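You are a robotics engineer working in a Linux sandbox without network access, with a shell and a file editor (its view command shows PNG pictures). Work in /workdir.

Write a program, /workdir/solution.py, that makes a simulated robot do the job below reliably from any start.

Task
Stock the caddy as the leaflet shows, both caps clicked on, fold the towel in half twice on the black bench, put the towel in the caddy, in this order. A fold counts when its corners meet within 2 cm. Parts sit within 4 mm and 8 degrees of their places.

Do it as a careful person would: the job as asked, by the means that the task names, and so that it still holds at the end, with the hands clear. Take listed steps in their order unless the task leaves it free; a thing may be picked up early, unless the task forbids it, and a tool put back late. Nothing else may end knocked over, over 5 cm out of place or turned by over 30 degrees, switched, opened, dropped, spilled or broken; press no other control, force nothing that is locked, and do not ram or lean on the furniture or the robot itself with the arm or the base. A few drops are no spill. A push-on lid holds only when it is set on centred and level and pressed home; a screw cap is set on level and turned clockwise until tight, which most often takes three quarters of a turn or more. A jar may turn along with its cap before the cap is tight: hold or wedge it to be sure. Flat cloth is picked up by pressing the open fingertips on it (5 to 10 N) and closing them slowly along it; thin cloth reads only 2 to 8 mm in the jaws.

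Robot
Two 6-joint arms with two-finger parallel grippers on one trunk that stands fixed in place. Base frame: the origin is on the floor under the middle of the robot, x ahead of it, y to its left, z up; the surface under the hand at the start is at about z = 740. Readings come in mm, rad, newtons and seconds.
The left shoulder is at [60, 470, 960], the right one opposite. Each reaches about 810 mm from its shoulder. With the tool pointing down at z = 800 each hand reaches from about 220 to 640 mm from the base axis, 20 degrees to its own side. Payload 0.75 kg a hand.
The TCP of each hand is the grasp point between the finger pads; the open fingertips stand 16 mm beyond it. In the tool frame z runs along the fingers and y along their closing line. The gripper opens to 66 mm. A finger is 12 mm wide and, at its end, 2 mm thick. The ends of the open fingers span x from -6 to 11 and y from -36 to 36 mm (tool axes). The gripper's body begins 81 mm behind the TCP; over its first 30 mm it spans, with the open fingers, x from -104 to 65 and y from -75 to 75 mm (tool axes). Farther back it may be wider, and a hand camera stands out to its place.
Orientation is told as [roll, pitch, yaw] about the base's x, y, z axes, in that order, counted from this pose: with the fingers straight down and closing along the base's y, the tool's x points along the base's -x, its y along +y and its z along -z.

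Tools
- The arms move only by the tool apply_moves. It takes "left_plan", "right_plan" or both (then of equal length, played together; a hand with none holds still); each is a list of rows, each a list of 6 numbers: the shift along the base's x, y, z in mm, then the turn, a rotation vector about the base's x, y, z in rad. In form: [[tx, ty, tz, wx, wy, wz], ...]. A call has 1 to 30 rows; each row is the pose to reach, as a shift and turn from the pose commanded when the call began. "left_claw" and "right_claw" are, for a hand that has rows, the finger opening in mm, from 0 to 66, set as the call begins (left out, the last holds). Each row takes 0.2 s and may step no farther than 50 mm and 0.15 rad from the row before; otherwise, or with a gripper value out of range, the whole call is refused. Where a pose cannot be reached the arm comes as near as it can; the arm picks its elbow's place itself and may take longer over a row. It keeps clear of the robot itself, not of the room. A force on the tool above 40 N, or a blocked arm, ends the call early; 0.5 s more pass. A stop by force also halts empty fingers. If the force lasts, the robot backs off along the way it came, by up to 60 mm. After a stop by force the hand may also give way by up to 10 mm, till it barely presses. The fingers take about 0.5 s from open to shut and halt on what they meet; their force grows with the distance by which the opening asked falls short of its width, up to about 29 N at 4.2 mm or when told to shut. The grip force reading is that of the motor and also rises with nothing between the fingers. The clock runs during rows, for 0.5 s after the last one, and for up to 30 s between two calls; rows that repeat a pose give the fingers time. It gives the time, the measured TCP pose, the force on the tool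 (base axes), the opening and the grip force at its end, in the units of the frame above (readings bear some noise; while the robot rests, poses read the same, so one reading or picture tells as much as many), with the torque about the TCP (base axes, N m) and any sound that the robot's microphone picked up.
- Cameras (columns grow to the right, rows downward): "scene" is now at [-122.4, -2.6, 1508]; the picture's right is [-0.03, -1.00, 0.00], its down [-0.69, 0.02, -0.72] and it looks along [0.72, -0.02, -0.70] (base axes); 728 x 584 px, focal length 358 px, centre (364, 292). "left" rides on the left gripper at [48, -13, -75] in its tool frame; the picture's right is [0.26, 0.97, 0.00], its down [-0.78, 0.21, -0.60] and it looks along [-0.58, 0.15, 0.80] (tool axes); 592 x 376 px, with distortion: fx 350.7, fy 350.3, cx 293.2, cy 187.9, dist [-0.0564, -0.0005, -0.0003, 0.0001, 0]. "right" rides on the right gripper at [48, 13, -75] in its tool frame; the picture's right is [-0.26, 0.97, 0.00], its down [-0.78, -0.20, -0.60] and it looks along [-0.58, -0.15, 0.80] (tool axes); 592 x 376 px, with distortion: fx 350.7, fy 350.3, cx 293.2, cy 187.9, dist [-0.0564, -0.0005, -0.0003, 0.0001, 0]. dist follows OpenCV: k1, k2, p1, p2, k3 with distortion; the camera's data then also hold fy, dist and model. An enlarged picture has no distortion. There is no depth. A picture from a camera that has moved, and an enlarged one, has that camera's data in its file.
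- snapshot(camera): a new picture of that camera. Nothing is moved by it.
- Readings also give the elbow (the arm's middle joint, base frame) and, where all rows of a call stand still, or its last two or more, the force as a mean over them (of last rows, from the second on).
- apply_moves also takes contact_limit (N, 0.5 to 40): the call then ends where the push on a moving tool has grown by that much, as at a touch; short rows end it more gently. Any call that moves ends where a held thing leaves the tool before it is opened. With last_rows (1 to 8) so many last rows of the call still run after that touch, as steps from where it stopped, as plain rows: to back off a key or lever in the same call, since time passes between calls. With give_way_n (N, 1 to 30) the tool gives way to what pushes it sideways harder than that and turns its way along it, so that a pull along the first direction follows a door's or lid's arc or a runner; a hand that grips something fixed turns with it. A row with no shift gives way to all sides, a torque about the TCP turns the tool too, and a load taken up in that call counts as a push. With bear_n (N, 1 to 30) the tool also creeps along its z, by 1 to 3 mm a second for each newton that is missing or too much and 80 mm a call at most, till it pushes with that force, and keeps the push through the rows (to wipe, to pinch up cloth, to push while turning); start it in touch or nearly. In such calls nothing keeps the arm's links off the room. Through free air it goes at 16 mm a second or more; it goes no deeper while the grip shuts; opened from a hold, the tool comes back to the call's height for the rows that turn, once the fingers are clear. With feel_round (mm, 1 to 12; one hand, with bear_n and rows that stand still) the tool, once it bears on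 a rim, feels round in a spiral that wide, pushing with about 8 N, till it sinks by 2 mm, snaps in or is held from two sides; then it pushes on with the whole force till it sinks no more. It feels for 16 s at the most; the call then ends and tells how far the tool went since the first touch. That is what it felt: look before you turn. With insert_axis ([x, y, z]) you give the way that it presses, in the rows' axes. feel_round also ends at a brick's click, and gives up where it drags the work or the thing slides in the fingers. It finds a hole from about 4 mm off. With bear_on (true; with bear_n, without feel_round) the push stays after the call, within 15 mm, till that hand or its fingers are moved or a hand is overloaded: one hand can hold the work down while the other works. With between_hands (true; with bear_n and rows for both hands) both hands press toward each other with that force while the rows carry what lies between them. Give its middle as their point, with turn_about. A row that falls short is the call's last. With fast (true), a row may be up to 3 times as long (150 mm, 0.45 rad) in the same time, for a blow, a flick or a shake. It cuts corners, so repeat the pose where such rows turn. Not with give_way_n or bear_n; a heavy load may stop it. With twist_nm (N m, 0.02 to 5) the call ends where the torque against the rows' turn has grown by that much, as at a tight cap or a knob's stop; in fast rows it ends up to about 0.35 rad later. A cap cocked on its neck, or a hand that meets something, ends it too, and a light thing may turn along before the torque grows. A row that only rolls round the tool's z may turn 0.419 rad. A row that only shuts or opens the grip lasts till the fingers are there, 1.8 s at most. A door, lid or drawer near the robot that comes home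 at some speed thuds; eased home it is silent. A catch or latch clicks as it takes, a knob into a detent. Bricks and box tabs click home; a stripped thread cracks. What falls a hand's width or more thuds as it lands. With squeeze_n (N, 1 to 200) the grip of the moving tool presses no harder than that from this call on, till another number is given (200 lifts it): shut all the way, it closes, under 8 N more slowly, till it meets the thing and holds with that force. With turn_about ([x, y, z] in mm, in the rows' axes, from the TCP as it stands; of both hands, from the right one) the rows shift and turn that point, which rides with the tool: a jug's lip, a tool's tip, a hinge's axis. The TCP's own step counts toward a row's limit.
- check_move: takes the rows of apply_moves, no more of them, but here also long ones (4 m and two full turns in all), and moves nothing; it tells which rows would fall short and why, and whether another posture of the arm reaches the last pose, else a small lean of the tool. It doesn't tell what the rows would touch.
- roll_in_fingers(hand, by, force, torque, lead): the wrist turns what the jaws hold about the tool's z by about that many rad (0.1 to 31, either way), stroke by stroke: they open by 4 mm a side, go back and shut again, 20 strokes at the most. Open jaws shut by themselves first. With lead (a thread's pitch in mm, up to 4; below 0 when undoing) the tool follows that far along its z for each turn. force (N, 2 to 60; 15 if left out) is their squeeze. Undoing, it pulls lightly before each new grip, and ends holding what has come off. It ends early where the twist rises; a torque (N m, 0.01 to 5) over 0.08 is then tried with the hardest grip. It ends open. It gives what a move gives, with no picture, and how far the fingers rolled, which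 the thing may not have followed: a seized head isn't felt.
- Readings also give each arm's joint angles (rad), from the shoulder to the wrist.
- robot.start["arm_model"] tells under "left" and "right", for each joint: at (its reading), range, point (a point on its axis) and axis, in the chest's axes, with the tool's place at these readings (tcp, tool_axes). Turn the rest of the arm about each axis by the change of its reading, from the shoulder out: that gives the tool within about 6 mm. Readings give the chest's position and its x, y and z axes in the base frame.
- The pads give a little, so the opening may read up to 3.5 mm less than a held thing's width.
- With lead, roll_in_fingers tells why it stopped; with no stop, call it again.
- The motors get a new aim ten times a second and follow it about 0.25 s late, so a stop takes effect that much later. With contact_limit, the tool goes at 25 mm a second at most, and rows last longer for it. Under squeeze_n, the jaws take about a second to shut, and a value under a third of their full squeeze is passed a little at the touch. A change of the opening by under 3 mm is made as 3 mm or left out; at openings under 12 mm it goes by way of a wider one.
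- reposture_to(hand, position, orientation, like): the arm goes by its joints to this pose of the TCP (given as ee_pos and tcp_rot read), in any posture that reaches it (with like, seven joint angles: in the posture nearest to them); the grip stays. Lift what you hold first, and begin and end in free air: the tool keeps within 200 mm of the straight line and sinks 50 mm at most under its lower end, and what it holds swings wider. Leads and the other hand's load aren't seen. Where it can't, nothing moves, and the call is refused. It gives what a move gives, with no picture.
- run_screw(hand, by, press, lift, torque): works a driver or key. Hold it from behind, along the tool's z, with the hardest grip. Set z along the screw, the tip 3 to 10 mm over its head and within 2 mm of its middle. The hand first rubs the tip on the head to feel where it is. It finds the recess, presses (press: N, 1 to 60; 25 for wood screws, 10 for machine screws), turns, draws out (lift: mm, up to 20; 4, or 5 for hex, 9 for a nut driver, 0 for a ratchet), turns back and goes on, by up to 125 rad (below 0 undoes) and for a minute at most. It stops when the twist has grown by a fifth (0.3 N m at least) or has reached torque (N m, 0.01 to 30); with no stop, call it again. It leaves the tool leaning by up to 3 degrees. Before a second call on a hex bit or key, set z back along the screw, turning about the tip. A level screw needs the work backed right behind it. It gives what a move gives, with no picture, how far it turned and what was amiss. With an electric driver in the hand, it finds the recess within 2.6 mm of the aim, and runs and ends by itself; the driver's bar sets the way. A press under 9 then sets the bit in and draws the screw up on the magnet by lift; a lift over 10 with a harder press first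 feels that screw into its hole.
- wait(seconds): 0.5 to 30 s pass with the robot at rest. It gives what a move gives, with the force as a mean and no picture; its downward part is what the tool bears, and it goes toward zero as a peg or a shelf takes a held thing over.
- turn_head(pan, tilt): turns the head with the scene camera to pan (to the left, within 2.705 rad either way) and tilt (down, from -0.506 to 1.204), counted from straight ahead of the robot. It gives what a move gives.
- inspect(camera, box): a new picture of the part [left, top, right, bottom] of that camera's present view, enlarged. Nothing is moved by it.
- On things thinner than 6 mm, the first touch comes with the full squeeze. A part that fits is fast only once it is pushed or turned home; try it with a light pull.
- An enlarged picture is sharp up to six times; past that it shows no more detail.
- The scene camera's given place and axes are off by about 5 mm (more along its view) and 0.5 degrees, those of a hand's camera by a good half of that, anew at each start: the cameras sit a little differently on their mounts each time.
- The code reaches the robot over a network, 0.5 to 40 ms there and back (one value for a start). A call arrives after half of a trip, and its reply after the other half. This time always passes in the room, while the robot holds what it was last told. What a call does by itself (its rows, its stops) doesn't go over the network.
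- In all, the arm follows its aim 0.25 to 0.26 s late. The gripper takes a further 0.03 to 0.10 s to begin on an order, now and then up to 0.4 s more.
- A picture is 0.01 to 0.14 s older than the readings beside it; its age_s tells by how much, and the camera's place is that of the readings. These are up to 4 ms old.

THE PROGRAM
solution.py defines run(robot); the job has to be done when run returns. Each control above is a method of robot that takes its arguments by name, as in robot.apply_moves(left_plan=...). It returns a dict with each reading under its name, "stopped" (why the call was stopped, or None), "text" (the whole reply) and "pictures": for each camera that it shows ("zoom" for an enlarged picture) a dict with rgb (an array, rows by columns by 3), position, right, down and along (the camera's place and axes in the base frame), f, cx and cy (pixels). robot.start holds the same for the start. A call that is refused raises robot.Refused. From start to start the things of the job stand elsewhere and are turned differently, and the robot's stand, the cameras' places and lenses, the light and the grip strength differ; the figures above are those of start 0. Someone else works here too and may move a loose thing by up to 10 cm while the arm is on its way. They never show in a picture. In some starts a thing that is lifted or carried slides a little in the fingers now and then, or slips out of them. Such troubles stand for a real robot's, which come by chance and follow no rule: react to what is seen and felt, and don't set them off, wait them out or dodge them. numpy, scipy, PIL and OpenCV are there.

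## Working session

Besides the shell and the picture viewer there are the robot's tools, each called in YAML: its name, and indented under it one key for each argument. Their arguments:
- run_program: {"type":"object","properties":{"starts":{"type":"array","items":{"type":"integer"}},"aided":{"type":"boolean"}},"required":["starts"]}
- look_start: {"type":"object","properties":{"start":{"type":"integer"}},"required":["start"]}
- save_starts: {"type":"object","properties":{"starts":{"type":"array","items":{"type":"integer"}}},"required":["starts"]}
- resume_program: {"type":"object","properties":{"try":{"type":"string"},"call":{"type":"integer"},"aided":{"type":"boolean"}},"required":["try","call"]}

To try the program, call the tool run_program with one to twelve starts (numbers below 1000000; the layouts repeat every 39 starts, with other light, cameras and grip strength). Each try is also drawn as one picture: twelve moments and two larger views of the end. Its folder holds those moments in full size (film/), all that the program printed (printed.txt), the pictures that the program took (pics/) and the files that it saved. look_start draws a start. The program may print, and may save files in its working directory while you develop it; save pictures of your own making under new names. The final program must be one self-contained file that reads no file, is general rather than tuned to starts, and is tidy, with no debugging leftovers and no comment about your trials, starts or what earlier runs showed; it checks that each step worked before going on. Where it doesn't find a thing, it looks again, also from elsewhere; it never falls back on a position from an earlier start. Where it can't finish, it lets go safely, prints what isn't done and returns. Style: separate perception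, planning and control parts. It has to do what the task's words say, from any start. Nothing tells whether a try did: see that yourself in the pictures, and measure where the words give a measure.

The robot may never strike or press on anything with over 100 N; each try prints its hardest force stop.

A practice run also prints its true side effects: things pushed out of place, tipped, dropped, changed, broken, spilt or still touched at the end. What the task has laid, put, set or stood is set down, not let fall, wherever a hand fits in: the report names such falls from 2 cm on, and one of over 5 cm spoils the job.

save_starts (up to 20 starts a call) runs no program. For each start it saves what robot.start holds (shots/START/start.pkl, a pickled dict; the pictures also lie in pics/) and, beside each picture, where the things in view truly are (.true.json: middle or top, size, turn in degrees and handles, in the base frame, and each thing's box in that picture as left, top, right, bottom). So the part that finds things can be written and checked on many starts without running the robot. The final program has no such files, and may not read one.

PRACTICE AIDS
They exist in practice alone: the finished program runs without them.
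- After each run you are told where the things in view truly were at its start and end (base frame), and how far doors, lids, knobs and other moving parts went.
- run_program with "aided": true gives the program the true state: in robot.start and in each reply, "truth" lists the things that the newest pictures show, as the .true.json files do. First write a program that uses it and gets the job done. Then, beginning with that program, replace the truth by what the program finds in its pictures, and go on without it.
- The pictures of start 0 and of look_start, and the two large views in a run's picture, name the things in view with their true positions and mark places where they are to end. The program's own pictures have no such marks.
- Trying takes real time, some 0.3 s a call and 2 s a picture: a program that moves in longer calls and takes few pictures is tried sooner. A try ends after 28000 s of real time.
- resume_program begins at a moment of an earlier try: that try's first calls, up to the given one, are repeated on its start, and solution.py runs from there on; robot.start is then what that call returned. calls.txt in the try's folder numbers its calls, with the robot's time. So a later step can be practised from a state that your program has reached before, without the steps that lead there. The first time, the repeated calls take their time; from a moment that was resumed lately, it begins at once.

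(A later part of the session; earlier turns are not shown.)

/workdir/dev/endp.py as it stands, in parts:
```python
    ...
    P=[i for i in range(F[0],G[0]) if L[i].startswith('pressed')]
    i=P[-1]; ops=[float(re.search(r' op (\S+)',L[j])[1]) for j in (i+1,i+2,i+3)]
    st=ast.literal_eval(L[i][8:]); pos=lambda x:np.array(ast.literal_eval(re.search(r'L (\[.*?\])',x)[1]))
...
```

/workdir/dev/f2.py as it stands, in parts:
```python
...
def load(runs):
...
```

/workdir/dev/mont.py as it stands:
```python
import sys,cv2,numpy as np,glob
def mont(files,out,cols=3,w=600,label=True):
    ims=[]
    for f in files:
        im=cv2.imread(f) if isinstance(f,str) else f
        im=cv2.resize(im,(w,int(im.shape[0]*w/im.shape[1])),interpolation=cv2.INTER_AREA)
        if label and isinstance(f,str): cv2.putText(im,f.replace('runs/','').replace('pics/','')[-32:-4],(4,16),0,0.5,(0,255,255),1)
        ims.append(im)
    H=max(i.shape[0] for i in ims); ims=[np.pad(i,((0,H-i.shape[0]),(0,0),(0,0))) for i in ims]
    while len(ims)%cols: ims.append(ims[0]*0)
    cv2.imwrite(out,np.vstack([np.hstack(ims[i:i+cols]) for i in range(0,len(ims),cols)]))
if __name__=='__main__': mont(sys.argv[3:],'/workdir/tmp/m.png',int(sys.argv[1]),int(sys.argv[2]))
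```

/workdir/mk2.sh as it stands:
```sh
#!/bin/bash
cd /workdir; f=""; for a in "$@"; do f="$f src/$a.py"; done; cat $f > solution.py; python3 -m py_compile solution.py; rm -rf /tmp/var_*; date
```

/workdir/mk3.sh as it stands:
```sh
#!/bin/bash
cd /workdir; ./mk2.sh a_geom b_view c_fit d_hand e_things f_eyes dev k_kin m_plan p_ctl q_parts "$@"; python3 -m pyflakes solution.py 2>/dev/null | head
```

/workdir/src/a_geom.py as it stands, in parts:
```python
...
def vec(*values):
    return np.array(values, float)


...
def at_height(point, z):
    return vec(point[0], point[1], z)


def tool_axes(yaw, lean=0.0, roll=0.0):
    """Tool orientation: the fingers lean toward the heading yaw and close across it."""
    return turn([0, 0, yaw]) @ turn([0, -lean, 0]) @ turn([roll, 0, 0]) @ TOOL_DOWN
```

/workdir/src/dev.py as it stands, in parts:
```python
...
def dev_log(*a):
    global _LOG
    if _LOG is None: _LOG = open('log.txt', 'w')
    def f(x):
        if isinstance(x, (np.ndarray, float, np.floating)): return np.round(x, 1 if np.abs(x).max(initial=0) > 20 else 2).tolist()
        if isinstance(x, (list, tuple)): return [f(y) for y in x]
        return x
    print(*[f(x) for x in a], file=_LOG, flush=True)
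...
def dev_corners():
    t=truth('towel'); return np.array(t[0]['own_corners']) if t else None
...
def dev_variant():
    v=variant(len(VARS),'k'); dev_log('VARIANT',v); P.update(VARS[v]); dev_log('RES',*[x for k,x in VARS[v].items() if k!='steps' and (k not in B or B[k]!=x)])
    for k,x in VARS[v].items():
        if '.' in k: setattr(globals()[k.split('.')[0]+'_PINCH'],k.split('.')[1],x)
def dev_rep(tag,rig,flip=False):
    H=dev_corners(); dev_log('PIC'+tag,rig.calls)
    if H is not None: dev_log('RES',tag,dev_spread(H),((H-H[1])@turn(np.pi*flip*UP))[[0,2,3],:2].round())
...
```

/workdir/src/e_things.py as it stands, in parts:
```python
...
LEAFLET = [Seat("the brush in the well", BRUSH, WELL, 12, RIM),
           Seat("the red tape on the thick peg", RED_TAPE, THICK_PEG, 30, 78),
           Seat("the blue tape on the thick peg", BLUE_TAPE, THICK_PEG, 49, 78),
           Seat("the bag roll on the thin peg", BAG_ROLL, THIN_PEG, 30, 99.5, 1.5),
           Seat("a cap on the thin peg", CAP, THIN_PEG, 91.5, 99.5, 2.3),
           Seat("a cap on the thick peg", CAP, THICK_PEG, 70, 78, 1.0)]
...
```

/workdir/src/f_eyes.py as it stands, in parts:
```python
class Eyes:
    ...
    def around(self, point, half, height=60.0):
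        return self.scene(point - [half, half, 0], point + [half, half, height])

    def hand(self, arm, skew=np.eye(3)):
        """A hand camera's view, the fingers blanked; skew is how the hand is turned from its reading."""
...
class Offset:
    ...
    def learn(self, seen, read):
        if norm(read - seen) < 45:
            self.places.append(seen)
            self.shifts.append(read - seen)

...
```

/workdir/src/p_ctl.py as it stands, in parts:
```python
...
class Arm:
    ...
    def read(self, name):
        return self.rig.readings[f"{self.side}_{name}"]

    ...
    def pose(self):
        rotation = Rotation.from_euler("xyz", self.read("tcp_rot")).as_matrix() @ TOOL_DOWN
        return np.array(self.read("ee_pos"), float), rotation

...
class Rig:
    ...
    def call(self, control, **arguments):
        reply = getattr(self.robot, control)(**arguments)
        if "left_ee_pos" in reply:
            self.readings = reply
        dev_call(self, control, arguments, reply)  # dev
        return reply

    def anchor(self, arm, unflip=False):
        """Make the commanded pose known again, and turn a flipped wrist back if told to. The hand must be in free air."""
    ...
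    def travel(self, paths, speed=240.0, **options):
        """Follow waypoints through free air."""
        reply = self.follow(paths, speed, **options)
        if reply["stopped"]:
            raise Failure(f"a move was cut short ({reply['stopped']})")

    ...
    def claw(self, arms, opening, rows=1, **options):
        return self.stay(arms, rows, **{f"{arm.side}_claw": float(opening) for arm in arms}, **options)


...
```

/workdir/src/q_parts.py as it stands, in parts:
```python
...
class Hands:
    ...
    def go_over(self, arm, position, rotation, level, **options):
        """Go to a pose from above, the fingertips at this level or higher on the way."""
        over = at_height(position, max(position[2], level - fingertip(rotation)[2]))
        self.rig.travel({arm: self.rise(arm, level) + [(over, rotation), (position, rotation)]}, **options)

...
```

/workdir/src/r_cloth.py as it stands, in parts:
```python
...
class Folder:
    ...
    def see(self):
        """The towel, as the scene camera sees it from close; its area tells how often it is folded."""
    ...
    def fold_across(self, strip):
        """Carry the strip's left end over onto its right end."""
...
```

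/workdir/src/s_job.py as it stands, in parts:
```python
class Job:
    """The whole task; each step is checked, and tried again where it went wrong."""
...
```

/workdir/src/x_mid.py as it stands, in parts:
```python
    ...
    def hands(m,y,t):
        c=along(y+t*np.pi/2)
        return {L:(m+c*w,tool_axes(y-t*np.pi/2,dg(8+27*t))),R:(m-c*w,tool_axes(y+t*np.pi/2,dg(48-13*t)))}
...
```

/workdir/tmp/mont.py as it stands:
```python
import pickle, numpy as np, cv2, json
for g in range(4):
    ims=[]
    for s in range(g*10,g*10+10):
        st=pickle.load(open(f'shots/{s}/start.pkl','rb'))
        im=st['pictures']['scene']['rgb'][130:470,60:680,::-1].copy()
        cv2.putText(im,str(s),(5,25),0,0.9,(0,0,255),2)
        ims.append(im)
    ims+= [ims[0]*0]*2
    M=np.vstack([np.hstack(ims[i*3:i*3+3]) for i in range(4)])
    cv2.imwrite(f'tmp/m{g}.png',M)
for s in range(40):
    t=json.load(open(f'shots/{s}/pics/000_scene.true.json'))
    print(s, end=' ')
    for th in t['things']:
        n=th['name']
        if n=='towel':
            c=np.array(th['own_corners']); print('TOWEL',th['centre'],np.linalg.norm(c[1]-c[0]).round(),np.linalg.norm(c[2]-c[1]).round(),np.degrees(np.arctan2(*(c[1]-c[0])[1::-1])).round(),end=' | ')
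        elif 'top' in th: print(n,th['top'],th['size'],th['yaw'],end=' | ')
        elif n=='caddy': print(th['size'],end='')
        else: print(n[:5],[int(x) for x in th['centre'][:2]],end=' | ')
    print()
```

```bash
cd /workdir && sed -i 's/    i=P\[-1\]; ops/    if not P: continue\n    i=P[-1]; ops/' dev/endp.py; python3 dev/endp.py 075 077 079 081 082 084 088; awk '/RES F1/{f=1} f' runs/088_start3006/log.txt | awk '/RES 2 /{print; exit} {print}' | cut -c1-200
```

```text
5.8 14.0 7.2 -29.0 -10.0 7.0 [0.73, 1.21, -6.21] [1.4, -5.5, 0.1] [461.0, 327.0, 759.0] 1 084_start3006
5.8 15.0 8.3 -20.0 -4.0 -9.0 [1.66, 0.01, -5.11] [4.7, -5.6, -0.5] [437.0, 337.0, 760.0] 1 077_start2007
5.8 19.8 8.6 -25.0 -4.0 -11.0 [1.57, 0.05, -5.41] [0.5, -6.8, -0.6] [436.0, 335.0, 760.0] 1 075_start2007
5.9 13.7 8.6 -20.0 -1.0 -9.0 [0.31, 0.41, -5.31] [5.1, -7.2, -0.3] [441.0, 337.0, 760.0] 1 082_start18
5.9 16.0 8.2 -21.0 -1.0 -9.0 [-1.18, 0.29, -5.31] [2.2, -7.9, -0.5] [440.0, 340.0, 760.0] 1 081_start18
5.9 16.1 9.0 -23.0 -3.0 -11.0 [1.16, -0.03, -6.21] [1.6, -5.7, 0.5] [456.0, 337.0, 759.0] 1 081_start37
6.0 13.2 7.0 -28.0 0.0 -14.0 [0.72, 1.31, -5.71] [1.9, -7.9, 0.9] [448.0, 335.0, 759.0] 1 075_start2009
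6.0 14.1 7.2 -23.0 -4.0 -12.0 [0.13, -0.16, -5.91] [3.8, -7.2, 1.4] [452.0, 334.0, 759.0] 1 084_start1
6.0 15.2 8.3 -20.0 -2.0 -9.0 [0.27, 0.43, -6.01] [2.3, -5.4, 0.1] [444.0, 338.0, 759.0] 1 079_start2026
6.0 20.2 8.3 -22.0 -3.0 -12.0 [0.29, 0.77, -6.21] [1.5, -3.9, -0.9] [437.0, 322.0, 759.0] 1 077_start2017
6.1 13.7 8.0 -24.0 -4.0 -13.0 [0.53, 0.24, -5.91] [2.9, -6.2, 0.8] [437.0, 342.0, 759.0] 1 082_start27
6.1 14.4 7.6 -22.0 0.0 -13.0 [0.35, 1.57, -4.91] [1.7, -9.4, 0.6] [434.0, 344.0, 760.0] 1 075_start2010
6.1 14.6 8.5 -24.0 -4.0 -13.0 [2.76, -1.31, -5.71] [3.7, -9.6, 1.5] [446.0, 325.0, 759.0] 1 082_start36
6.1 14.8 8.7 -19.0 -1.0 -9.0 [0.31, 0.48, -6.11] [2.8, -7.7, 1.5] [452.0, 330.0, 759.0] 1 075_start2004
6.1 15.0 8.2 -26.0 -1.0 -13.0 [2.73, 0.15, -5.81] [3.2, -5.5, 0.6] [440.0, 348.0, 759.0] 1 077_start2016
6.1 15.7 7.4 -27.0 1.0 -13.0 [0.53, 1.28, -6.01] [2.5, -9.2, 1.9] [435.0, 331.0, 759.0] 1 084_start36
6.1 16.0 8.4 -20.0 -1.0 -11.0 [0.24, 0.35, -6.01] [4.4, -6.5, 0.6] [456.0, 335.0, 759.0] 1 075_start2000
6.1 18.6 8.0 -22.0 -1.0 -10.0 [1.6, 0.08, -5.71] [4.7, -6.1, 0.3] [446.0, 340.0, 759.0] 1 077_start2020
6.1 20.2 9.0 -52.0 -20.0 -12.0 [3.06, -1.65, -6.21] [3.8, -5.5, -0.6] [469.0, 337.0, 759.0] 1 088_start3006
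6.2 13.4 7.6 -23.0 -3.0 -13.0 [0.64, 1.27, -6.01] [4.0, -10.0, 0.8] [467.0, 335.0, 759.0] 1 079_start2028
6.2 14.3 7.3 -23.0 1.0 -14.0 [1.05, -0.98, -6.31] [1.5, -5.2, -1.6] [445.0, 354.0, 759.0] 1 075_start2005
6.2 14.3 8.1 -24.0 -2.0 -13.0 [0.56, 1.55, -6.11] [5.8, -10.2, 0.5] [452.0, 347.0, 759.0] 1 079_start2027
6.2 14.6 8.4 -20.0 -5.0 -10.0 [-0.29, 1.29, -6.11] [2.6, -6.9, 0.0] [446.0, 332.0, 759.0] 1 082_start12
6.2 15.2 8.2 -24.0 -1.0 -12.0 [1.59, 0.18, -5.31] [4.4, -5.5, -0.1] [445.0, 335.0, 760.0] 1 084_start18
6.2 15.4 8.1 -23.0 -6.0 -13.0 [1.32, -0.87, -6.21] [2.7, -11.3, 1.6] [454.0, 318.0, 759.0] 1 081_start15
6.2 16.1 9.0 -22.0 -1.0 -11.0 [2.77, -1.82, -6.01] [4.7, -10.7, 1.4] [455.0, 314.0, 759.0] 1 082_start15
6.2 17.6 8.6 -22.0 -2.0 -11.0 [0.52, 0.32, -5.91] [2.7, -6.3, 0.0] [431.0, 348.0, 759.0] 1 075_start2006
6.2 19.1 8.6 -36.0 -9.0 -12.0 [2.91, -1.11, -6.01] [1.0, -7.2, -0.3] [455.0, 332.0, 759.0] 1 082_start3
6.2 19.4 8.6 -22.0 -1.0 -12.0 [-0.64, 1.02, -6.01] [2.7, -6.8, 0.1] [428.0, 353.0, 759.0] 1 077_start2006
6.3 13.7 8.2 -24.0 0.0 -14.0 [-0.72, 0.3, -5.91] [6.7, -6.8, 1.2] [435.0, 342.0, 759.0] 1 081_start27
6.3 15.3 7.8 -26.0 -4.0 -13.0 [0.53, -0.32, -5.81] [2.8, -7.7, 1.2] [459.0, 334.0, 759.0] 1 081_start1
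6.3 15.7 7.3 -23.0 -1.0 -11.0 [0.13, -0.53, -5.31] [0.5, -9.6, 1.8] [433.0, 330.0, 760.0] 1 079_start2024
6.4 15.2 8.4 -23.0 -2.0 -11.0 [0.65, 0.14, -5.51] [1.6, -2.9, -1.3] [445.0, 347.0, 759.0] 1 084_start32
6.4 15.4 9.2 -30.0 -5.0 -9.0 [-0.11, 0.63, -6.21] [2.1, -6.7, 0.7] [452.0, 338.0, 759.0] 1 082_start37
6.4 17.1 8.2 -20.0 -3.0 -11.0 [-0.62, 1.08, -6.31] [3.0, -0.7, -1.4] [476.0, 346.0, 759.0] 1 081_start29
6.4 21.4 8.8 -22.0 -1.0 -11.0 [-0.52, 0.75, -5.91] [1.0, -4.5, -0.5] [471.0, 344.0, 759.0] 1 084_start6
6.5 14.4 9.0 -24.0 -1.0 -12.0 [2.29, 0.04, -4.91] [5.4, -7.5, 0.3] [453.0, 339.0, 760.0] 1 082_start21
6.5 14.8 8.5 -24.0 -1.0 -13.0 [2.94, 0.9, -5.41] [3.3, -7.7, 0.9] [454.0, 331.0, 760.0] 1 079_start2030
6.5 15.5 8.5 -30.0 -7.0 -21.0 [3.78, -1.84, -4.91] [4.7, -6.7, 1.7] [417.0, 321.0, 760.0] 1 077_start2019
6.5 16.4 8.7 -23.0 0.0 -13.0 [1.81, -0.97, -5.51] [6.7, -7.1, 1.4] [463.0, 340.0, 759.0] 1 075_start2008
6.5 19.3 7.3 -57.0 -59.0 -15.0 [1.51, 0.75, -5.81] [0.9, -1.6, -0.8] [468.0, 307.0, 759.0] 1 077_start2001
6.5 23.7 8.4 -23.0 0.0 -12.0 [1.52, 0.19, -5.91] [1.1, -2.7, -0.9] [440.0, 330.0, 759.0] 1 079_start2001
6.5 28.6 8.4 -24.0 -3.0 -11.0 [-0.46, 1.26, -6.21] [3.1, -1.9, -0.4] [442.0, 333.0, 759.0] 1 084_start12
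6.6 16.0 9.4 -27.0 -1.0 -14.0 [0.39, 1.52, -5.31] [1.6, -7.6, 0.6] [441.0, 336.0, 760.0] 1 084_start3005
6.9 14.7 8.8 -27.0 -5.0 -14.0 [-0.17, 0.05, -5.21] [2.9, -6.9, 1.0] [435.0, 323.0, 760.0] 1 081_start62
7.1 16.3 8.8 -27.0 -4.0 -12.0 [4.66, -2.07, -4.51] [2.9, -6.7, 1.5] [443.0, 328.0, 760.0] 1 079_start2022
7.9 17.3 11.7 -31.0 -6.0 -1.0 [4.4, -0.91, -5.81] [3.3, -10.0, 1.4] [464.0, 372.0, 759.0] 3 084_start26
8.2 30.0 9.8 -29.0 -5.0 14.0 [-0.13, 0.83, -6.31] [2.1, -0.2, -0.8] [470.0, 328.0, 759.0] 1 084_start3
11.5 25.4 12.4 -41.0 9.0 -16.0 [-0.03, -0.76, -5.61] [2.3, -5.8, 1.2] [443.0, 329.0, 759.0] 1 077_start2015
66
5 19 [  6.   15.8   8.1 -24.6  -3.3] [0.1 2.2 0.6 7.1 4.6]
6.2 24 [  6.3  16.9   8.3 -25.5  -4.8] [ 0.1  3.5  0.5  7.4 11.5]
6.6 18 [  6.7  20.3   8.8 -23.3  -1.3] [0.1 7.7 0.5 2.3 1.9]
7 2 [  7.   16.5   9.7 -25.5  -3. ] [0.  0.2 0.9 1.5 1. ]
7.5 1 [  7.9  17.3  11.7 -31.   -6. ] [0. 0. 0. 0. 0.]
8 2 [  9.8  27.7  11.1 -35.    2. ] [1.7 2.3 1.3 6.  7. ]
RES F1 [7.0, -12.0] [0.0, -8.0]
PIC1 66
track [361.1, -385.8, 739.9] yaw 1.0 tilt 0.8 q 0.74 0.99 661 true [359.0, -380.0, 744.0] -89.0
towel [446.7, 157.4, 752.0] 411.4 159.5 0.48 corners [380.8, 361.8] [355.0, -41.3] [497.9, -50.6] [528.8, 349.2] true [[518.0, 359.0, 743.0], [496.0, -41.0, 743.0], [496.0, -49.0, 748.0], [525.0, 347.
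 # 70 524.2 apply L [432.8, -37.6, 777.2] F [-8.6, 13.8, 2.4] op 40.3 {'left_claw': 40.0} 
 # 71 525.2 apply L [438.5, -41.5, 786.2] F [-9.7, 11.8, 1.4] op 40.3  
 # 72 525.9 apply L [437.9, -41.2, 783.8] F [-4.8, 5.4, 2.2] op 40.3  
settled 2 [0.64]
edge left [431.8, -54.3, 752.0] d 10.39
 # 74 530.3 apply L [467.4, 343.5, 777.5] F [2.0, -0.2, 2.5] op 60.5 {'left_claw': 60.0} 
settled 0 [1.85]
edge left [464.9, 353.0, 752.0] d -3.58
 # 76 531.1 apply L [465.0, 338.3, 774.4] F [-5.4, 1.0, 2.5] op 60.5  
settled 1 [1.34]
 # 77 532.0 apply L [468.6, 336.7, 766.2] F [-8.1, 2.2, 2.7] op 60.5  
 # 78 533.6 apply L [469.3, 336.7, 758.7] F [-15.1, 4.4, 21.3] op 60.5 {'bear_n': 12, 'insert_axis': [0.0, 0.0, -1.0]} 
pressed [3.06, -1.65, -6.21]
 # 79 537.3 apply L [473.1, 331.2, 758.1] F [-2.5, 1.2, 15.3] op 20.2 {'squeeze_n': 6, 'bear_n': 12, 'insert_axis': [0.0, 0.0, -1.0], 'left_claw': 0.0} 
 # 80 538.7 apply L [474.4, 330.1, 759.1] F [-3.9, 0.0, 13.3] op 9.0 {'left_claw': 0.0, 'squeeze_n': 200, 'bear_n': 12, 'insert_axis': [0.0, 0.0, -1.0]} 
 # 81 539.9 apply L [470.2, 328.0, 774.8] F [-0.7, 1.3, -5.0] op 6.1  
RES op 6.1
 # 82 540.6 repos L [477.2, 322.4, 778.7] F [-3.4, 1.1, -2.7] op 6.1 {'hand': 'left'} 
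 # 84 544.9 apply L [449.5, 31.0, 807.9] F [-8.9, 10.5, 1.9] op 6.1  
settled 0 [1.27]
 # 85 546.0 apply L [448.0, 29.5, 786.5] F [0.8, -0.5, 2.7] op 6.1  
 # 86 547.1 apply L [448.1, 29.6, 785.2] F [0.0, 1.7, 2.4] op 44.3 {'left_claw': 44.0} 
 # 87 548.7 apply L [444.8, -12.0, 808.9] F [-10.3, 14.0, 0.9] op 44.3  
 # 88 550.0 apply L [444.5, -11.9, 843.8] F [0.3, 0.1, -5.6] op 60.1 {'left_claw': 60.0} 
 # 89 554.4 apply L [341.5, 480.1, 1030.3] F [1.7, -0.8, -4.1] op 60.1  
towel [441.5, 65.8, 764.0] 232.6 153.6 0.25 corners [380.0, 170.3] [355.2, -19.7] [495.9, -59.1] [513.5, 169.4] true [[498.0, -17.0, 763.0], [498.0, -22.0, 743.0], [498.0, -30.0, 748.0], [485.0, -57.0
RES is 233 154
PIC2 91
RES 2 42 [[0.0, 5.0], [0.0, -8.0], [-13.0, -35.0]]
```

```bash
cd /workdir && python3 dev/mont.py 3 600 runs/088_start3006/p/075_left.png runs/088_start3006/p/083_zoom.png runs/088_start3006/p/091_zoom.png $(for r in 082_start3 082_start37; do n=$(grep PIC2 runs/$r/log.txt | cut -d' ' -f2); printf "runs/$r/p/%03d_zoom.png " $n; done) runs/088_start3006/p/069_zoom.png
```

```text
(no output)
```

View /workdir/tmp/m.png

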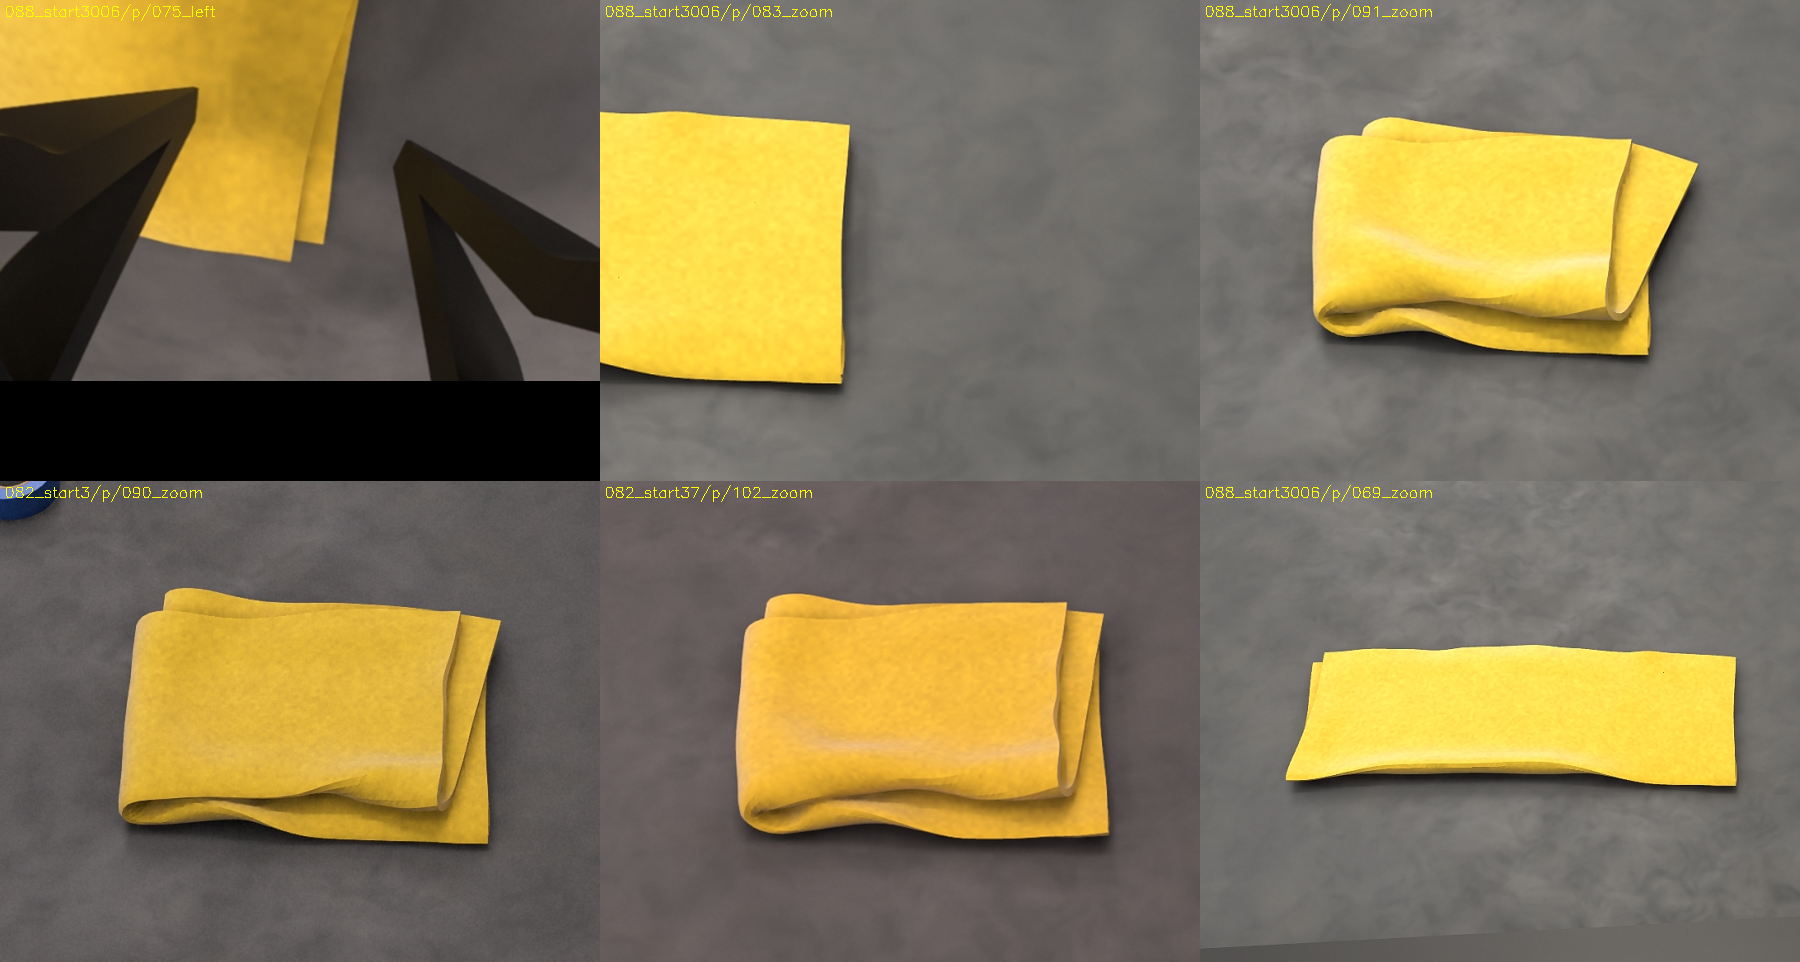

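```bash
cd /workdir; grep -h "^RES .*sweep\|^RES END" runs/0[4-7]*/log.txt | sort | uniq -c | head; for r in runs/0[4-8]*_start*/; do echo $r; done | sed 's/_start.*//' | uniq -c | tr '\n' ' '
```

```text
      1 runs/040       1 runs/041       1 runs/042      12 runs/043      12 runs/044      12 runs/045       1 runs/046       1 runs/047       1 runs/048      12 runs/049       1 runs/054       1 runs/055       1 runs/056       1 runs/057       1 runs/058       1 runs/059       1 runs/060       1 runs/061      12 runs/062      12 runs/063      12 runs/064       6 runs/065       6 runs/066      12 runs/067       2 runs/068       6 runs/069      12 runs/070      12 runs/071      12 runs/072      12 runs/073       1 runs/074      12 runs/075      12 runs/076      12 runs/077       1 runs/078      12 runs/079      12 runs/080      12 runs/081      12 runs/082       1 runs/083      12 runs/084       1 runs/085       1 runs/086      12 runs/087       1 runs/088 
```

```bash
cd /workdir && cat > dev/slip.py <<'P'
import glob,re,ast,sys,json,numpy as np
for f in sorted(sum([glob.glob(f'/workdir/runs/{n}*/log.txt') for n in sys.argv[1:]],[])):
    L=open(f).read().split('\n')
    F=[i for i,x in enumerate(L) if x.startswith('RES F1')]; G=[i for i,x in enumerate(L) if x.startswith('RES 2 ')]
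    if not F or not G: continue
    f1=[ast.literal_eval(x) for x in re.findall(r'\[.*?\]',L[F[0]])]; g=np.array(ast.literal_eval(L[G[0]][L[G[0]].index('[['):]))
    P=[i for i in range(F[0],G[0]) if L[i].startswith('RES op')]
    if not P: continue
    n=int(L[P[-1]+1].split()[1])+1
    try: T=json.load(open(f.replace('log.txt',f'p/{n:03d}_zoom.json')))['truth']
    except Exception as e: continue
    C=np.array([t for t in T if t['name']=='towel'][0]['own_corners'])
    print(f.split('/')[-2],'end',g[2][1]-g[0][1]+f1[0][1],'F1',f1[0],'held',C[3]-C[0],'slip',C[3][1]-C[0][1]-f1[0][1],C[0][2])
P
python3 dev/slip.py 081 082 084 088 | sort -k3 -n | head -40; tail -5 runs/088_start3006/calls.txt; head -3 runs/088_start3006/calls.txt
```

```text
088_start3006 end -52.0 F1 [7.0, -12.0] held [19. -7. 31.] slip 5.0 757.0
082_start3 end -36.0 F1 [7.0, -12.0] held [15. -8. 30.] slip 4.0 760.0
084_start26 end -31.0 F1 [3.0, -1.0] held [0. 7. 8.] slip 8.0 764.0
082_start37 end -30.0 F1 [0.0, -9.0] held [ 3. -5. 21.] slip 4.0 776.0
084_start3 end -29.0 F1 [6.0, 14.0] held [-7. -2. 42.] slip -16.0 761.0
084_start3006 end -29.0 F1 [10.0, 7.0] held [14.  3. 11.] slip -4.0 760.0
081_start62 end -27.0 F1 [7.0, -14.0] held [20. -9. 23.] slip 5.0 757.0
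084_start3005 end -27.0 F1 [8.0, -14.0] held [ 27. -10.  26.] slip 4.0 765.0
084_start36 end -27.0 F1 [0.0, -13.0] held [ 15. -22.  31.] slip -9.0 762.0
081_start1 end -26.0 F1 [10.0, -13.0] held [28. -9. 31.] slip 4.0 759.0
081_start3 end -26.0 F1 [6.0, -13.0] held [18. -9. 25.] slip 4.0 755.0
081_start26 end -25.0 F1 [10.0, -18.0] held [ 12. -19.  19.] slip -1.0 791.0
082_start32 end -25.0 F1 [11.0, -14.0] held [ 9.  1. 20.] slip 15.0 775.0
082_start9 end -25.0 F1 [7.0, -12.0] held [ 21. -11.  31.] slip 1.0 760.0
081_start27 end -24.0 F1 [9.0, -14.0] held [ 24. -12.  26.] slip 2.0 767.0
081_start9 end -24.0 F1 [8.0, -12.0] held [ 22. -13.  30.] slip -1.0 764.0
082_start21 end -24.0 F1 [8.0, -12.0] held [ 23. -12.  30.] slip 0.0 761.0
082_start27 end -24.0 F1 [9.0, -13.0] held [ 30. -15.  33.] slip -2.0 761.0
082_start36 end -24.0 F1 [9.0, -13.0] held [ 27. -11.  31.] slip 2.0 760.0
084_start12 end -24.0 F1 [-1.0, -11.0] held [ 13. -15.  27.] slip -4.0 764.0
084_start18 end -24.0 F1 [7.0, -12.0] held [15. -8. 31.] slip 4.0 762.0
081_start15 end -23.0 F1 [5.0, -13.0] held [ 16. -11.  25.] slip 2.0 759.0
081_start37 end -23.0 F1 [3.0, -11.0] held [ 17. -20.  28.] slip -9.0 768.0
084_start1 end -23.0 F1 [9.0, -12.0] held [ 26. -15.  31.] slip -3.0 761.0
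084_start29 end -23.0 F1 [6.0, -11.0] held [12. -6. 32.] slip 5.0 761.0
084_start32 end -23.0 F1 [8.0, -11.0] held [ 26. -13.  34.] slip -2.0 761.0
081_start36 end -22.0 F1 [8.0, -12.0] held [ 27. -14.  32.] slip -2.0 763.0
082_start15 end -22.0 F1 [2.0, -11.0] held [ 13. -12.  22.] slip -1.0 767.0
082_start29 end -22.0 F1 [6.0, -10.0] held [ 9. -8. 29.] slip 2.0 763.0
084_start6 end -22.0 F1 [7.0, -11.0] held [ 20. -12.  30.] slip -1.0 761.0
081_start18 end -21.0 F1 [6.0, -9.0] held [16. -8. 31.] slip 1.0 761.0
084_start23 end -21.0 F1 [6.0, -11.0] held [ 23. -13.  30.] slip -2.0 765.0
081_start29 end -20.0 F1 [3.0, -11.0] held [  7. -15.  17.] slip -4.0 777.0
082_start12 end -20.0 F1 [8.0, -10.0] held [ 17. -10.  19.] slip 0.0 766.0
082_start18 end -20.0 F1 [5.0, -9.0] held [16. -9. 33.] slip 0.0 760.0
537 611.6 s apply_moves
538 612.9 s apply_moves
539 615.5 s apply_moves
540 615.5 s inspect
541 615.6 s inspect
1 0.1 s snapshot
2 0.9 s reposture_to
3 1.6 s reposture_to
```

```bash
cd /workdir && sed -n 492,499p runs/088_start3006/calls.txt; cat > src/x_i.py <<'E'
def run(robot):
    dev_variant()
    job=Job(robot); rig=job.rig; arm=rig.left
    def look(tag):
        job.eyes.around(vec(440,30,740),130,60); rig.call('snapshot',camera='left'); H=dev_corners(); dev_log('RES',tag,(H-H[1])[[0,2,3]],arm.pose()[0],arm.opening)
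    look('landed'); rig.anchor(arm)
    rig.claw([arm],44,2); look('open')
    p,a=arm.pose()
    rig.travel({arm:[(p+vec(-2,-30,0),a)]},110); look('stroked')
    rig.travel({arm:[(p+vec(-3,-42,25),a)]},110); look('off')
E
./mk3.sh r_cloth x_v s_job x_i
```

```text
492 540.6 s reposture_to
493 540.7 s inspect
494 544.9 s apply_moves
495 546.0 s apply_moves
496 547.1 s apply_moves
497 548.7 s apply_moves
498 550.0 s apply_moves
499 554.4 s apply_moves
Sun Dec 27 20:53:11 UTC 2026
```

resume_program:
  try: "088_start3006"
  call: 495
  aided: true

```text
start 3006: the program ran to its end; ended at 555 s after 13 calls; force stops 0; side effects: none; picture: runs/089_start3006/film.png
truly, at the start (base frame, mm): round brush middle [304.0, 242.0, 768.0], turned -52.0 degrees; red tape roll middle [310.0, 378.0, 749.0], turned -46.0 degrees; blue tape roll middle [644.0, 268.0, 749.0], turned -20.0 degrees; waste bag roll middle [240.0, 462.0, 770.0], turned 151.0 degrees; peg cap middle [223.0, 308.0, 748.0], turned -29.0 degrees; peg cap middle [552.0, 327.0, 748.0], turned 95.0 degrees; towel middle [369.0, -27.0, 743.0], its own corners [[236.0, 195.0, 743.0], [201.0, -206.0, 743.0], [496.0, -241.0, 743.0], [531.0, 159.0, 743.0]], 100% lying open; black bench top [514.0, -30.0, 740.0], turned 0.0 degrees; caddy top [360.0, -375.0, 744.0], turned -90.0 degrees
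truly, at the end (base frame, mm): round brush middle [518.0, -305.0, 780.0], turned -115.0 degrees; red tape roll middle [521.0, -380.0, 779.0], turned -139.0 degrees; blue tape roll middle [522.0, -381.0, 798.0], turned -113.0 degrees; waste bag roll middle [522.0, -450.0, 800.0], turned 31.0 degrees; peg cap middle [523.0, -451.0, 840.0], turned -152.0 degrees; peg cap middle [521.0, -381.0, 818.0], turned -1.0 degrees; towel middle [441.0, 71.0, 752.0], its own corners [[498.0, -16.0, 762.0], [498.0, -22.0, 743.0], [498.0, -30.0, 748.0], [486.0, -57.0, 753.0]], 29% lying open; black bench top [514.0, -30.0, 740.0], turned 0.0 degrees; caddy top [359.0, -380.0, 744.0], turned -89.0 degrees; caddy middle [397.0, -379.0, 790.0], turned -89.0 degrees; leaflet middle [740.0, -407.0, 873.0], turned -91.0 degrees
```

```bash
cd /workdir && grep "RES" runs/089_start3006/log.txt | cut -c1-200; python3 dev/mont.py 4 460 $(ls runs/089_start3006/p/*zoom.png) $(ls runs/089_start3006/p/*left.png)
```

```text
RES
RES landed [[-17.0, 90.0, 22.0], [0.0, -8.0, 5.0], [2.0, 76.0, 61.0]] [448.2, 29.6, 786.6] 6.1
RES open [[5.0, 23.0, 42.0], [0.0, -8.0, 5.0], [11.0, 16.0, 56.0]] [448.4, 29.3, 786.3] 44.3
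RES stroked [[0.0, 6.0, 22.0], [0.0, -8.0, 5.0], [-1.0, -13.0, 49.0]] [444.9, -0.4, 785.3] 44.3
RES off [[0.0, 6.0, 19.0], [0.0, -8.0, 5.0], [-12.0, -35.0, 10.0]] [445.0, -12.4, 810.7] 44.3
```

View /workdir/tmp/m.png

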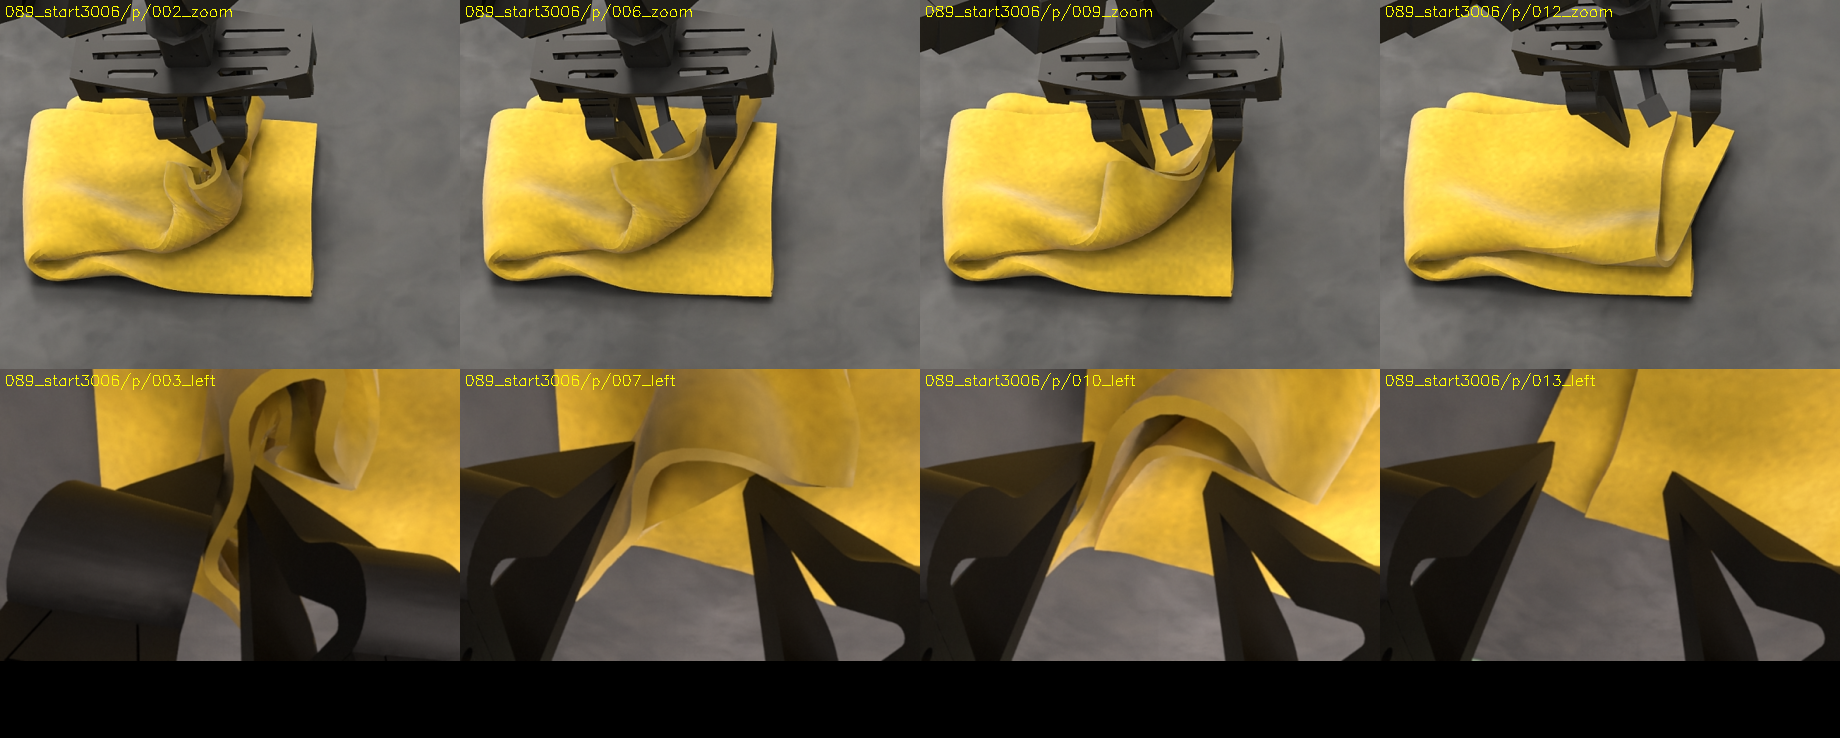

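```bash
cd /workdir && cat > src/x_i.py <<'E'
def run(robot):
    dev_variant()
    global END_INSET
    END_INSET=P.get('inset',END_INSET)
    job=Job(robot); rig,st,fo=job.rig,job.stocker,job.folder
    for a in rig.arms.values(): rig.anchor(a)
    st.filled=list(LEAFLET); st.survey=None
    rig.left.offset.learn(vec(400,100,740),vec(400,100,740))
    t=fo.see()[0]; D=dev_corners(); dev_log('RES F1',(D[3]-D[0])[:2],(D[2]-D[1])[:2])
    job.hands.go_over(rig.left,vec(430,160,850),tool_axes(0),860); job.eyes.hand(rig.left)
    fo.fold_across(t); fo.see(); dev_rep('2',rig)
E
cat > src/x_v.py <<'E'
B={}
VARS=[{},{'END.force':8},{'END.sweep':10},{'END.reach':52},{'inset':58},{'END.tilt':0.17}]
E
rm -rf /tmp/var_k; ./mk3.sh r_cloth x_v s_job x_i
```

```text
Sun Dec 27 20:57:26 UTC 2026
```

resume_program:
  try: "088_start3006"
  call: 479
  aided: true

```text
start 3006: the program ran to its end; ended at 557 s after 29 calls; force stops 0; side effects: none; picture: runs/090_start3006/film.png
truly, at the start (base frame, mm): round brush middle [304.0, 242.0, 768.0], turned -52.0 degrees; red tape roll middle [310.0, 378.0, 749.0], turned -46.0 degrees; blue tape roll middle [644.0, 268.0, 749.0], turned -20.0 degrees; waste bag roll middle [240.0, 462.0, 770.0], turned 151.0 degrees; peg cap middle [223.0, 308.0, 748.0], turned -29.0 degrees; peg cap middle [552.0, 327.0, 748.0], turned 95.0 degrees; towel middle [369.0, -27.0, 743.0], its own corners [[236.0, 195.0, 743.0], [201.0, -206.0, 743.0], [496.0, -241.0, 743.0], [531.0, 159.0, 743.0]], 100% lying open; black bench top [514.0, -30.0, 740.0], turned 0.0 degrees; caddy top [360.0, -375.0, 744.0], turned -90.0 degrees
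truly, at the end (base frame, mm): round brush middle [518.0, -305.0, 780.0], turned -115.0 degrees; red tape roll middle [521.0, -380.0, 779.0], turned -139.0 degrees; blue tape roll middle [522.0, -381.0, 798.0], turned -113.0 degrees; waste bag roll middle [522.0, -450.0, 800.0], turned 31.0 degrees; peg cap middle [523.0, -451.0, 840.0], turned -152.0 degrees; peg cap middle [521.0, -381.0, 818.0], turned -1.0 degrees; towel middle [441.0, 73.0, 752.0], its own corners [[499.0, -22.0, 762.0], [497.0, -24.0, 743.0], [498.0, -32.0, 748.0], [501.0, -34.0, 755.0]], 28% lying open; black bench top [514.0, -30.0, 740.0], turned 0.0 degrees; caddy top [359.0, -380.0, 744.0], turned -89.0 degrees; caddy middle [397.0, -379.0, 790.0], turned -89.0 degrees; leaflet middle [740.0, -407.0, 873.0], turned -91.0 degrees
```

```bash
cd /workdir; grep -h "RES\|VARIANT\|pressed\|^edge" runs/090_start3006/log.txt | cut -c1-200
```

```text
VARIANT 0
RES
RES F1 [7.0, -12.0] [0.0, -8.0]
edge left [432.9, -54.8, 752.0] d 9.29
edge left [465.7, 352.3, 752.0] d -3.18
pressed [0.34, -0.85, -6.21]
RES op 6.1
RES 2 12 [[2.0, 2.0], [1.0, -8.0], [4.0, -10.0]]
```

```bash
cd /workdir && grep -A1 "RES op" runs/090_start3006/log.txt | cut -c1-80; cat > src/x_i.py <<'E'
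def run(robot):
    dev_variant()
    job=Job(robot); rig=job.rig; arm=rig.left
    def look(tag):
        job.eyes.around(at_height(arm.pose()[0],740),90,60); rig.call('snapshot',camera='left'); H=dev_corners(); dev_log('RES',tag,(H-H[0])[[3]],H[0]-arm.pose()[0],arm.opening)
    look('lifted'); rig.anchor(arm)
    p,a=arm.pose()
    rig.travel({arm:[(p+vec(0,-45,40),a)]},100); look('higher')
    rig.travel({arm:[(p+vec(0,-150,40),a)]},100); look('mid')
E
cat > src/x_v.py <<'E'
B={}
VARS=[{}]
E
./mk3.sh r_cloth x_v s_job x_i
```

```text
RES op 6.1
 # 19 542.6 repos L [474.0, 322.4, 777.7] F [-0.1, -0.1, -3.5] op 6.1 {'hand': '
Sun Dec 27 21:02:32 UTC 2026
```

resume_program:
  try: "088_start3006"
  call: 491
  aided: true

```text
start 3006: the program ran to its end; ended at 544 s after 10 calls; force stops 0; side effects: caddy towel is still touched; picture: runs/091_start3006/film.png
truly, at the start (base frame, mm): round brush middle [304.0, 242.0, 768.0], turned -52.0 degrees; red tape roll middle [310.0, 378.0, 749.0], turned -46.0 degrees; blue tape roll middle [644.0, 268.0, 749.0], turned -20.0 degrees; waste bag roll middle [240.0, 462.0, 770.0], turned 151.0 degrees; peg cap middle [223.0, 308.0, 748.0], turned -29.0 degrees; peg cap middle [552.0, 327.0, 748.0], turned 95.0 degrees; towel middle [369.0, -27.0, 743.0], its own corners [[236.0, 195.0, 743.0], [201.0, -206.0, 743.0], [496.0, -241.0, 743.0], [531.0, 159.0, 743.0]], 100% lying open; black bench top [514.0, -30.0, 740.0], turned 0.0 degrees; caddy top [360.0, -375.0, 744.0], turned -90.0 degrees
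truly, at the end (base frame, mm): round brush middle [518.0, -305.0, 780.0], turned -115.0 degrees; red tape roll middle [521.0, -380.0, 779.0], turned -139.0 degrees; blue tape roll middle [522.0, -381.0, 798.0], turned -113.0 degrees; waste bag roll middle [522.0, -450.0, 800.0], turned 31.0 degrees; peg cap middle [523.0, -451.0, 840.0], turned -152.0 degrees; peg cap middle [521.0, -381.0, 818.0], turned -1.0 degrees; towel middle [448.0, 138.0, 759.0], its own corners [[491.0, 218.0, 794.0], [498.0, -22.0, 743.0], [498.0, -30.0, 748.0], [520.0, 203.0, 825.0]], 37% lying open; black bench top [514.0, -30.0, 740.0], turned 0.0 degrees; caddy top [359.0, -380.0, 744.0], turned -89.0 degrees; caddy middle [397.0, -379.0, 790.0], turned -89.0 degrees; leaflet middle [740.0, -407.0, 873.0], turned -91.0 degrees
```

resume_program:
  try: "090_start3006"
  call: 497
  aided: true

```text
start 3006: the program ran to its end; ended at 546 s after 10 calls; force stops 0; side effects: caddy towel is still touched; picture: runs/092_start3006/film.png
truly, at the start (base frame, mm): round brush middle [304.0, 242.0, 768.0], turned -52.0 degrees; red tape roll middle [310.0, 378.0, 749.0], turned -46.0 degrees; blue tape roll middle [644.0, 268.0, 749.0], turned -20.0 degrees; waste bag roll middle [240.0, 462.0, 770.0], turned 151.0 degrees; peg cap middle [223.0, 308.0, 748.0], turned -29.0 degrees; peg cap middle [552.0, 327.0, 748.0], turned 95.0 degrees; towel middle [369.0, -27.0, 743.0], its own corners [[236.0, 195.0, 743.0], [201.0, -206.0, 743.0], [496.0, -241.0, 743.0], [531.0, 159.0, 743.0]], 100% lying open; black bench top [514.0, -30.0, 740.0], turned 0.0 degrees; caddy top [360.0, -375.0, 744.0], turned -90.0 degrees
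truly, at the end (base frame, mm): round brush middle [518.0, -305.0, 780.0], turned -115.0 degrees; red tape roll middle [521.0, -380.0, 779.0], turned -139.0 degrees; blue tape roll middle [522.0, -381.0, 798.0], turned -113.0 degrees; waste bag roll middle [522.0, -450.0, 800.0], turned 31.0 degrees; peg cap middle [523.0, -451.0, 840.0], turned -152.0 degrees; peg cap middle [521.0, -381.0, 818.0], turned -1.0 degrees; towel middle [447.0, 138.0, 758.0], its own corners [[489.0, 217.0, 794.0], [497.0, -24.0, 743.0], [498.0, -32.0, 748.0], [526.0, 179.0, 833.0]], 37% lying open; black bench top [514.0, -30.0, 740.0], turned 0.0 degrees; caddy top [359.0, -380.0, 744.0], turned -89.0 degrees; caddy middle [397.0, -379.0, 790.0], turned -89.0 degrees; leaflet middle [740.0, -407.0, 873.0], turned -91.0 degrees
```

```bash
cd /workdir; grep -h "RES" runs/09[12]_start3006/log.txt | cut -c1-200; python3 dev/mont.py 3 600 $(ls runs/091_start3006/p/*left.png) $(ls runs/092_start3006/p/*left.png)
```

```text
RES
RES lifted [[14.0, -3.0, 28.0]] [25.8, 32.9, -21.8] 6.1
RES higher [[23.0, -7.0, 26.0]] [18.1, 37.4, -20.7] 6.1
RES mid [[29.0, -15.0, 31.0]] [20.8, 39.1, -20.4] 6.1
RES
RES lifted [[20.0, -8.0, 32.0]] [28.5, 32.8, -23.0] 6.1
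RES higher [[22.0, -8.0, 36.0]] [20.4, 37.2, -21.6] 6.1
RES mid [[36.0, -38.0, 39.0]] [23.2, 39.7, -20.8] 6.1
```

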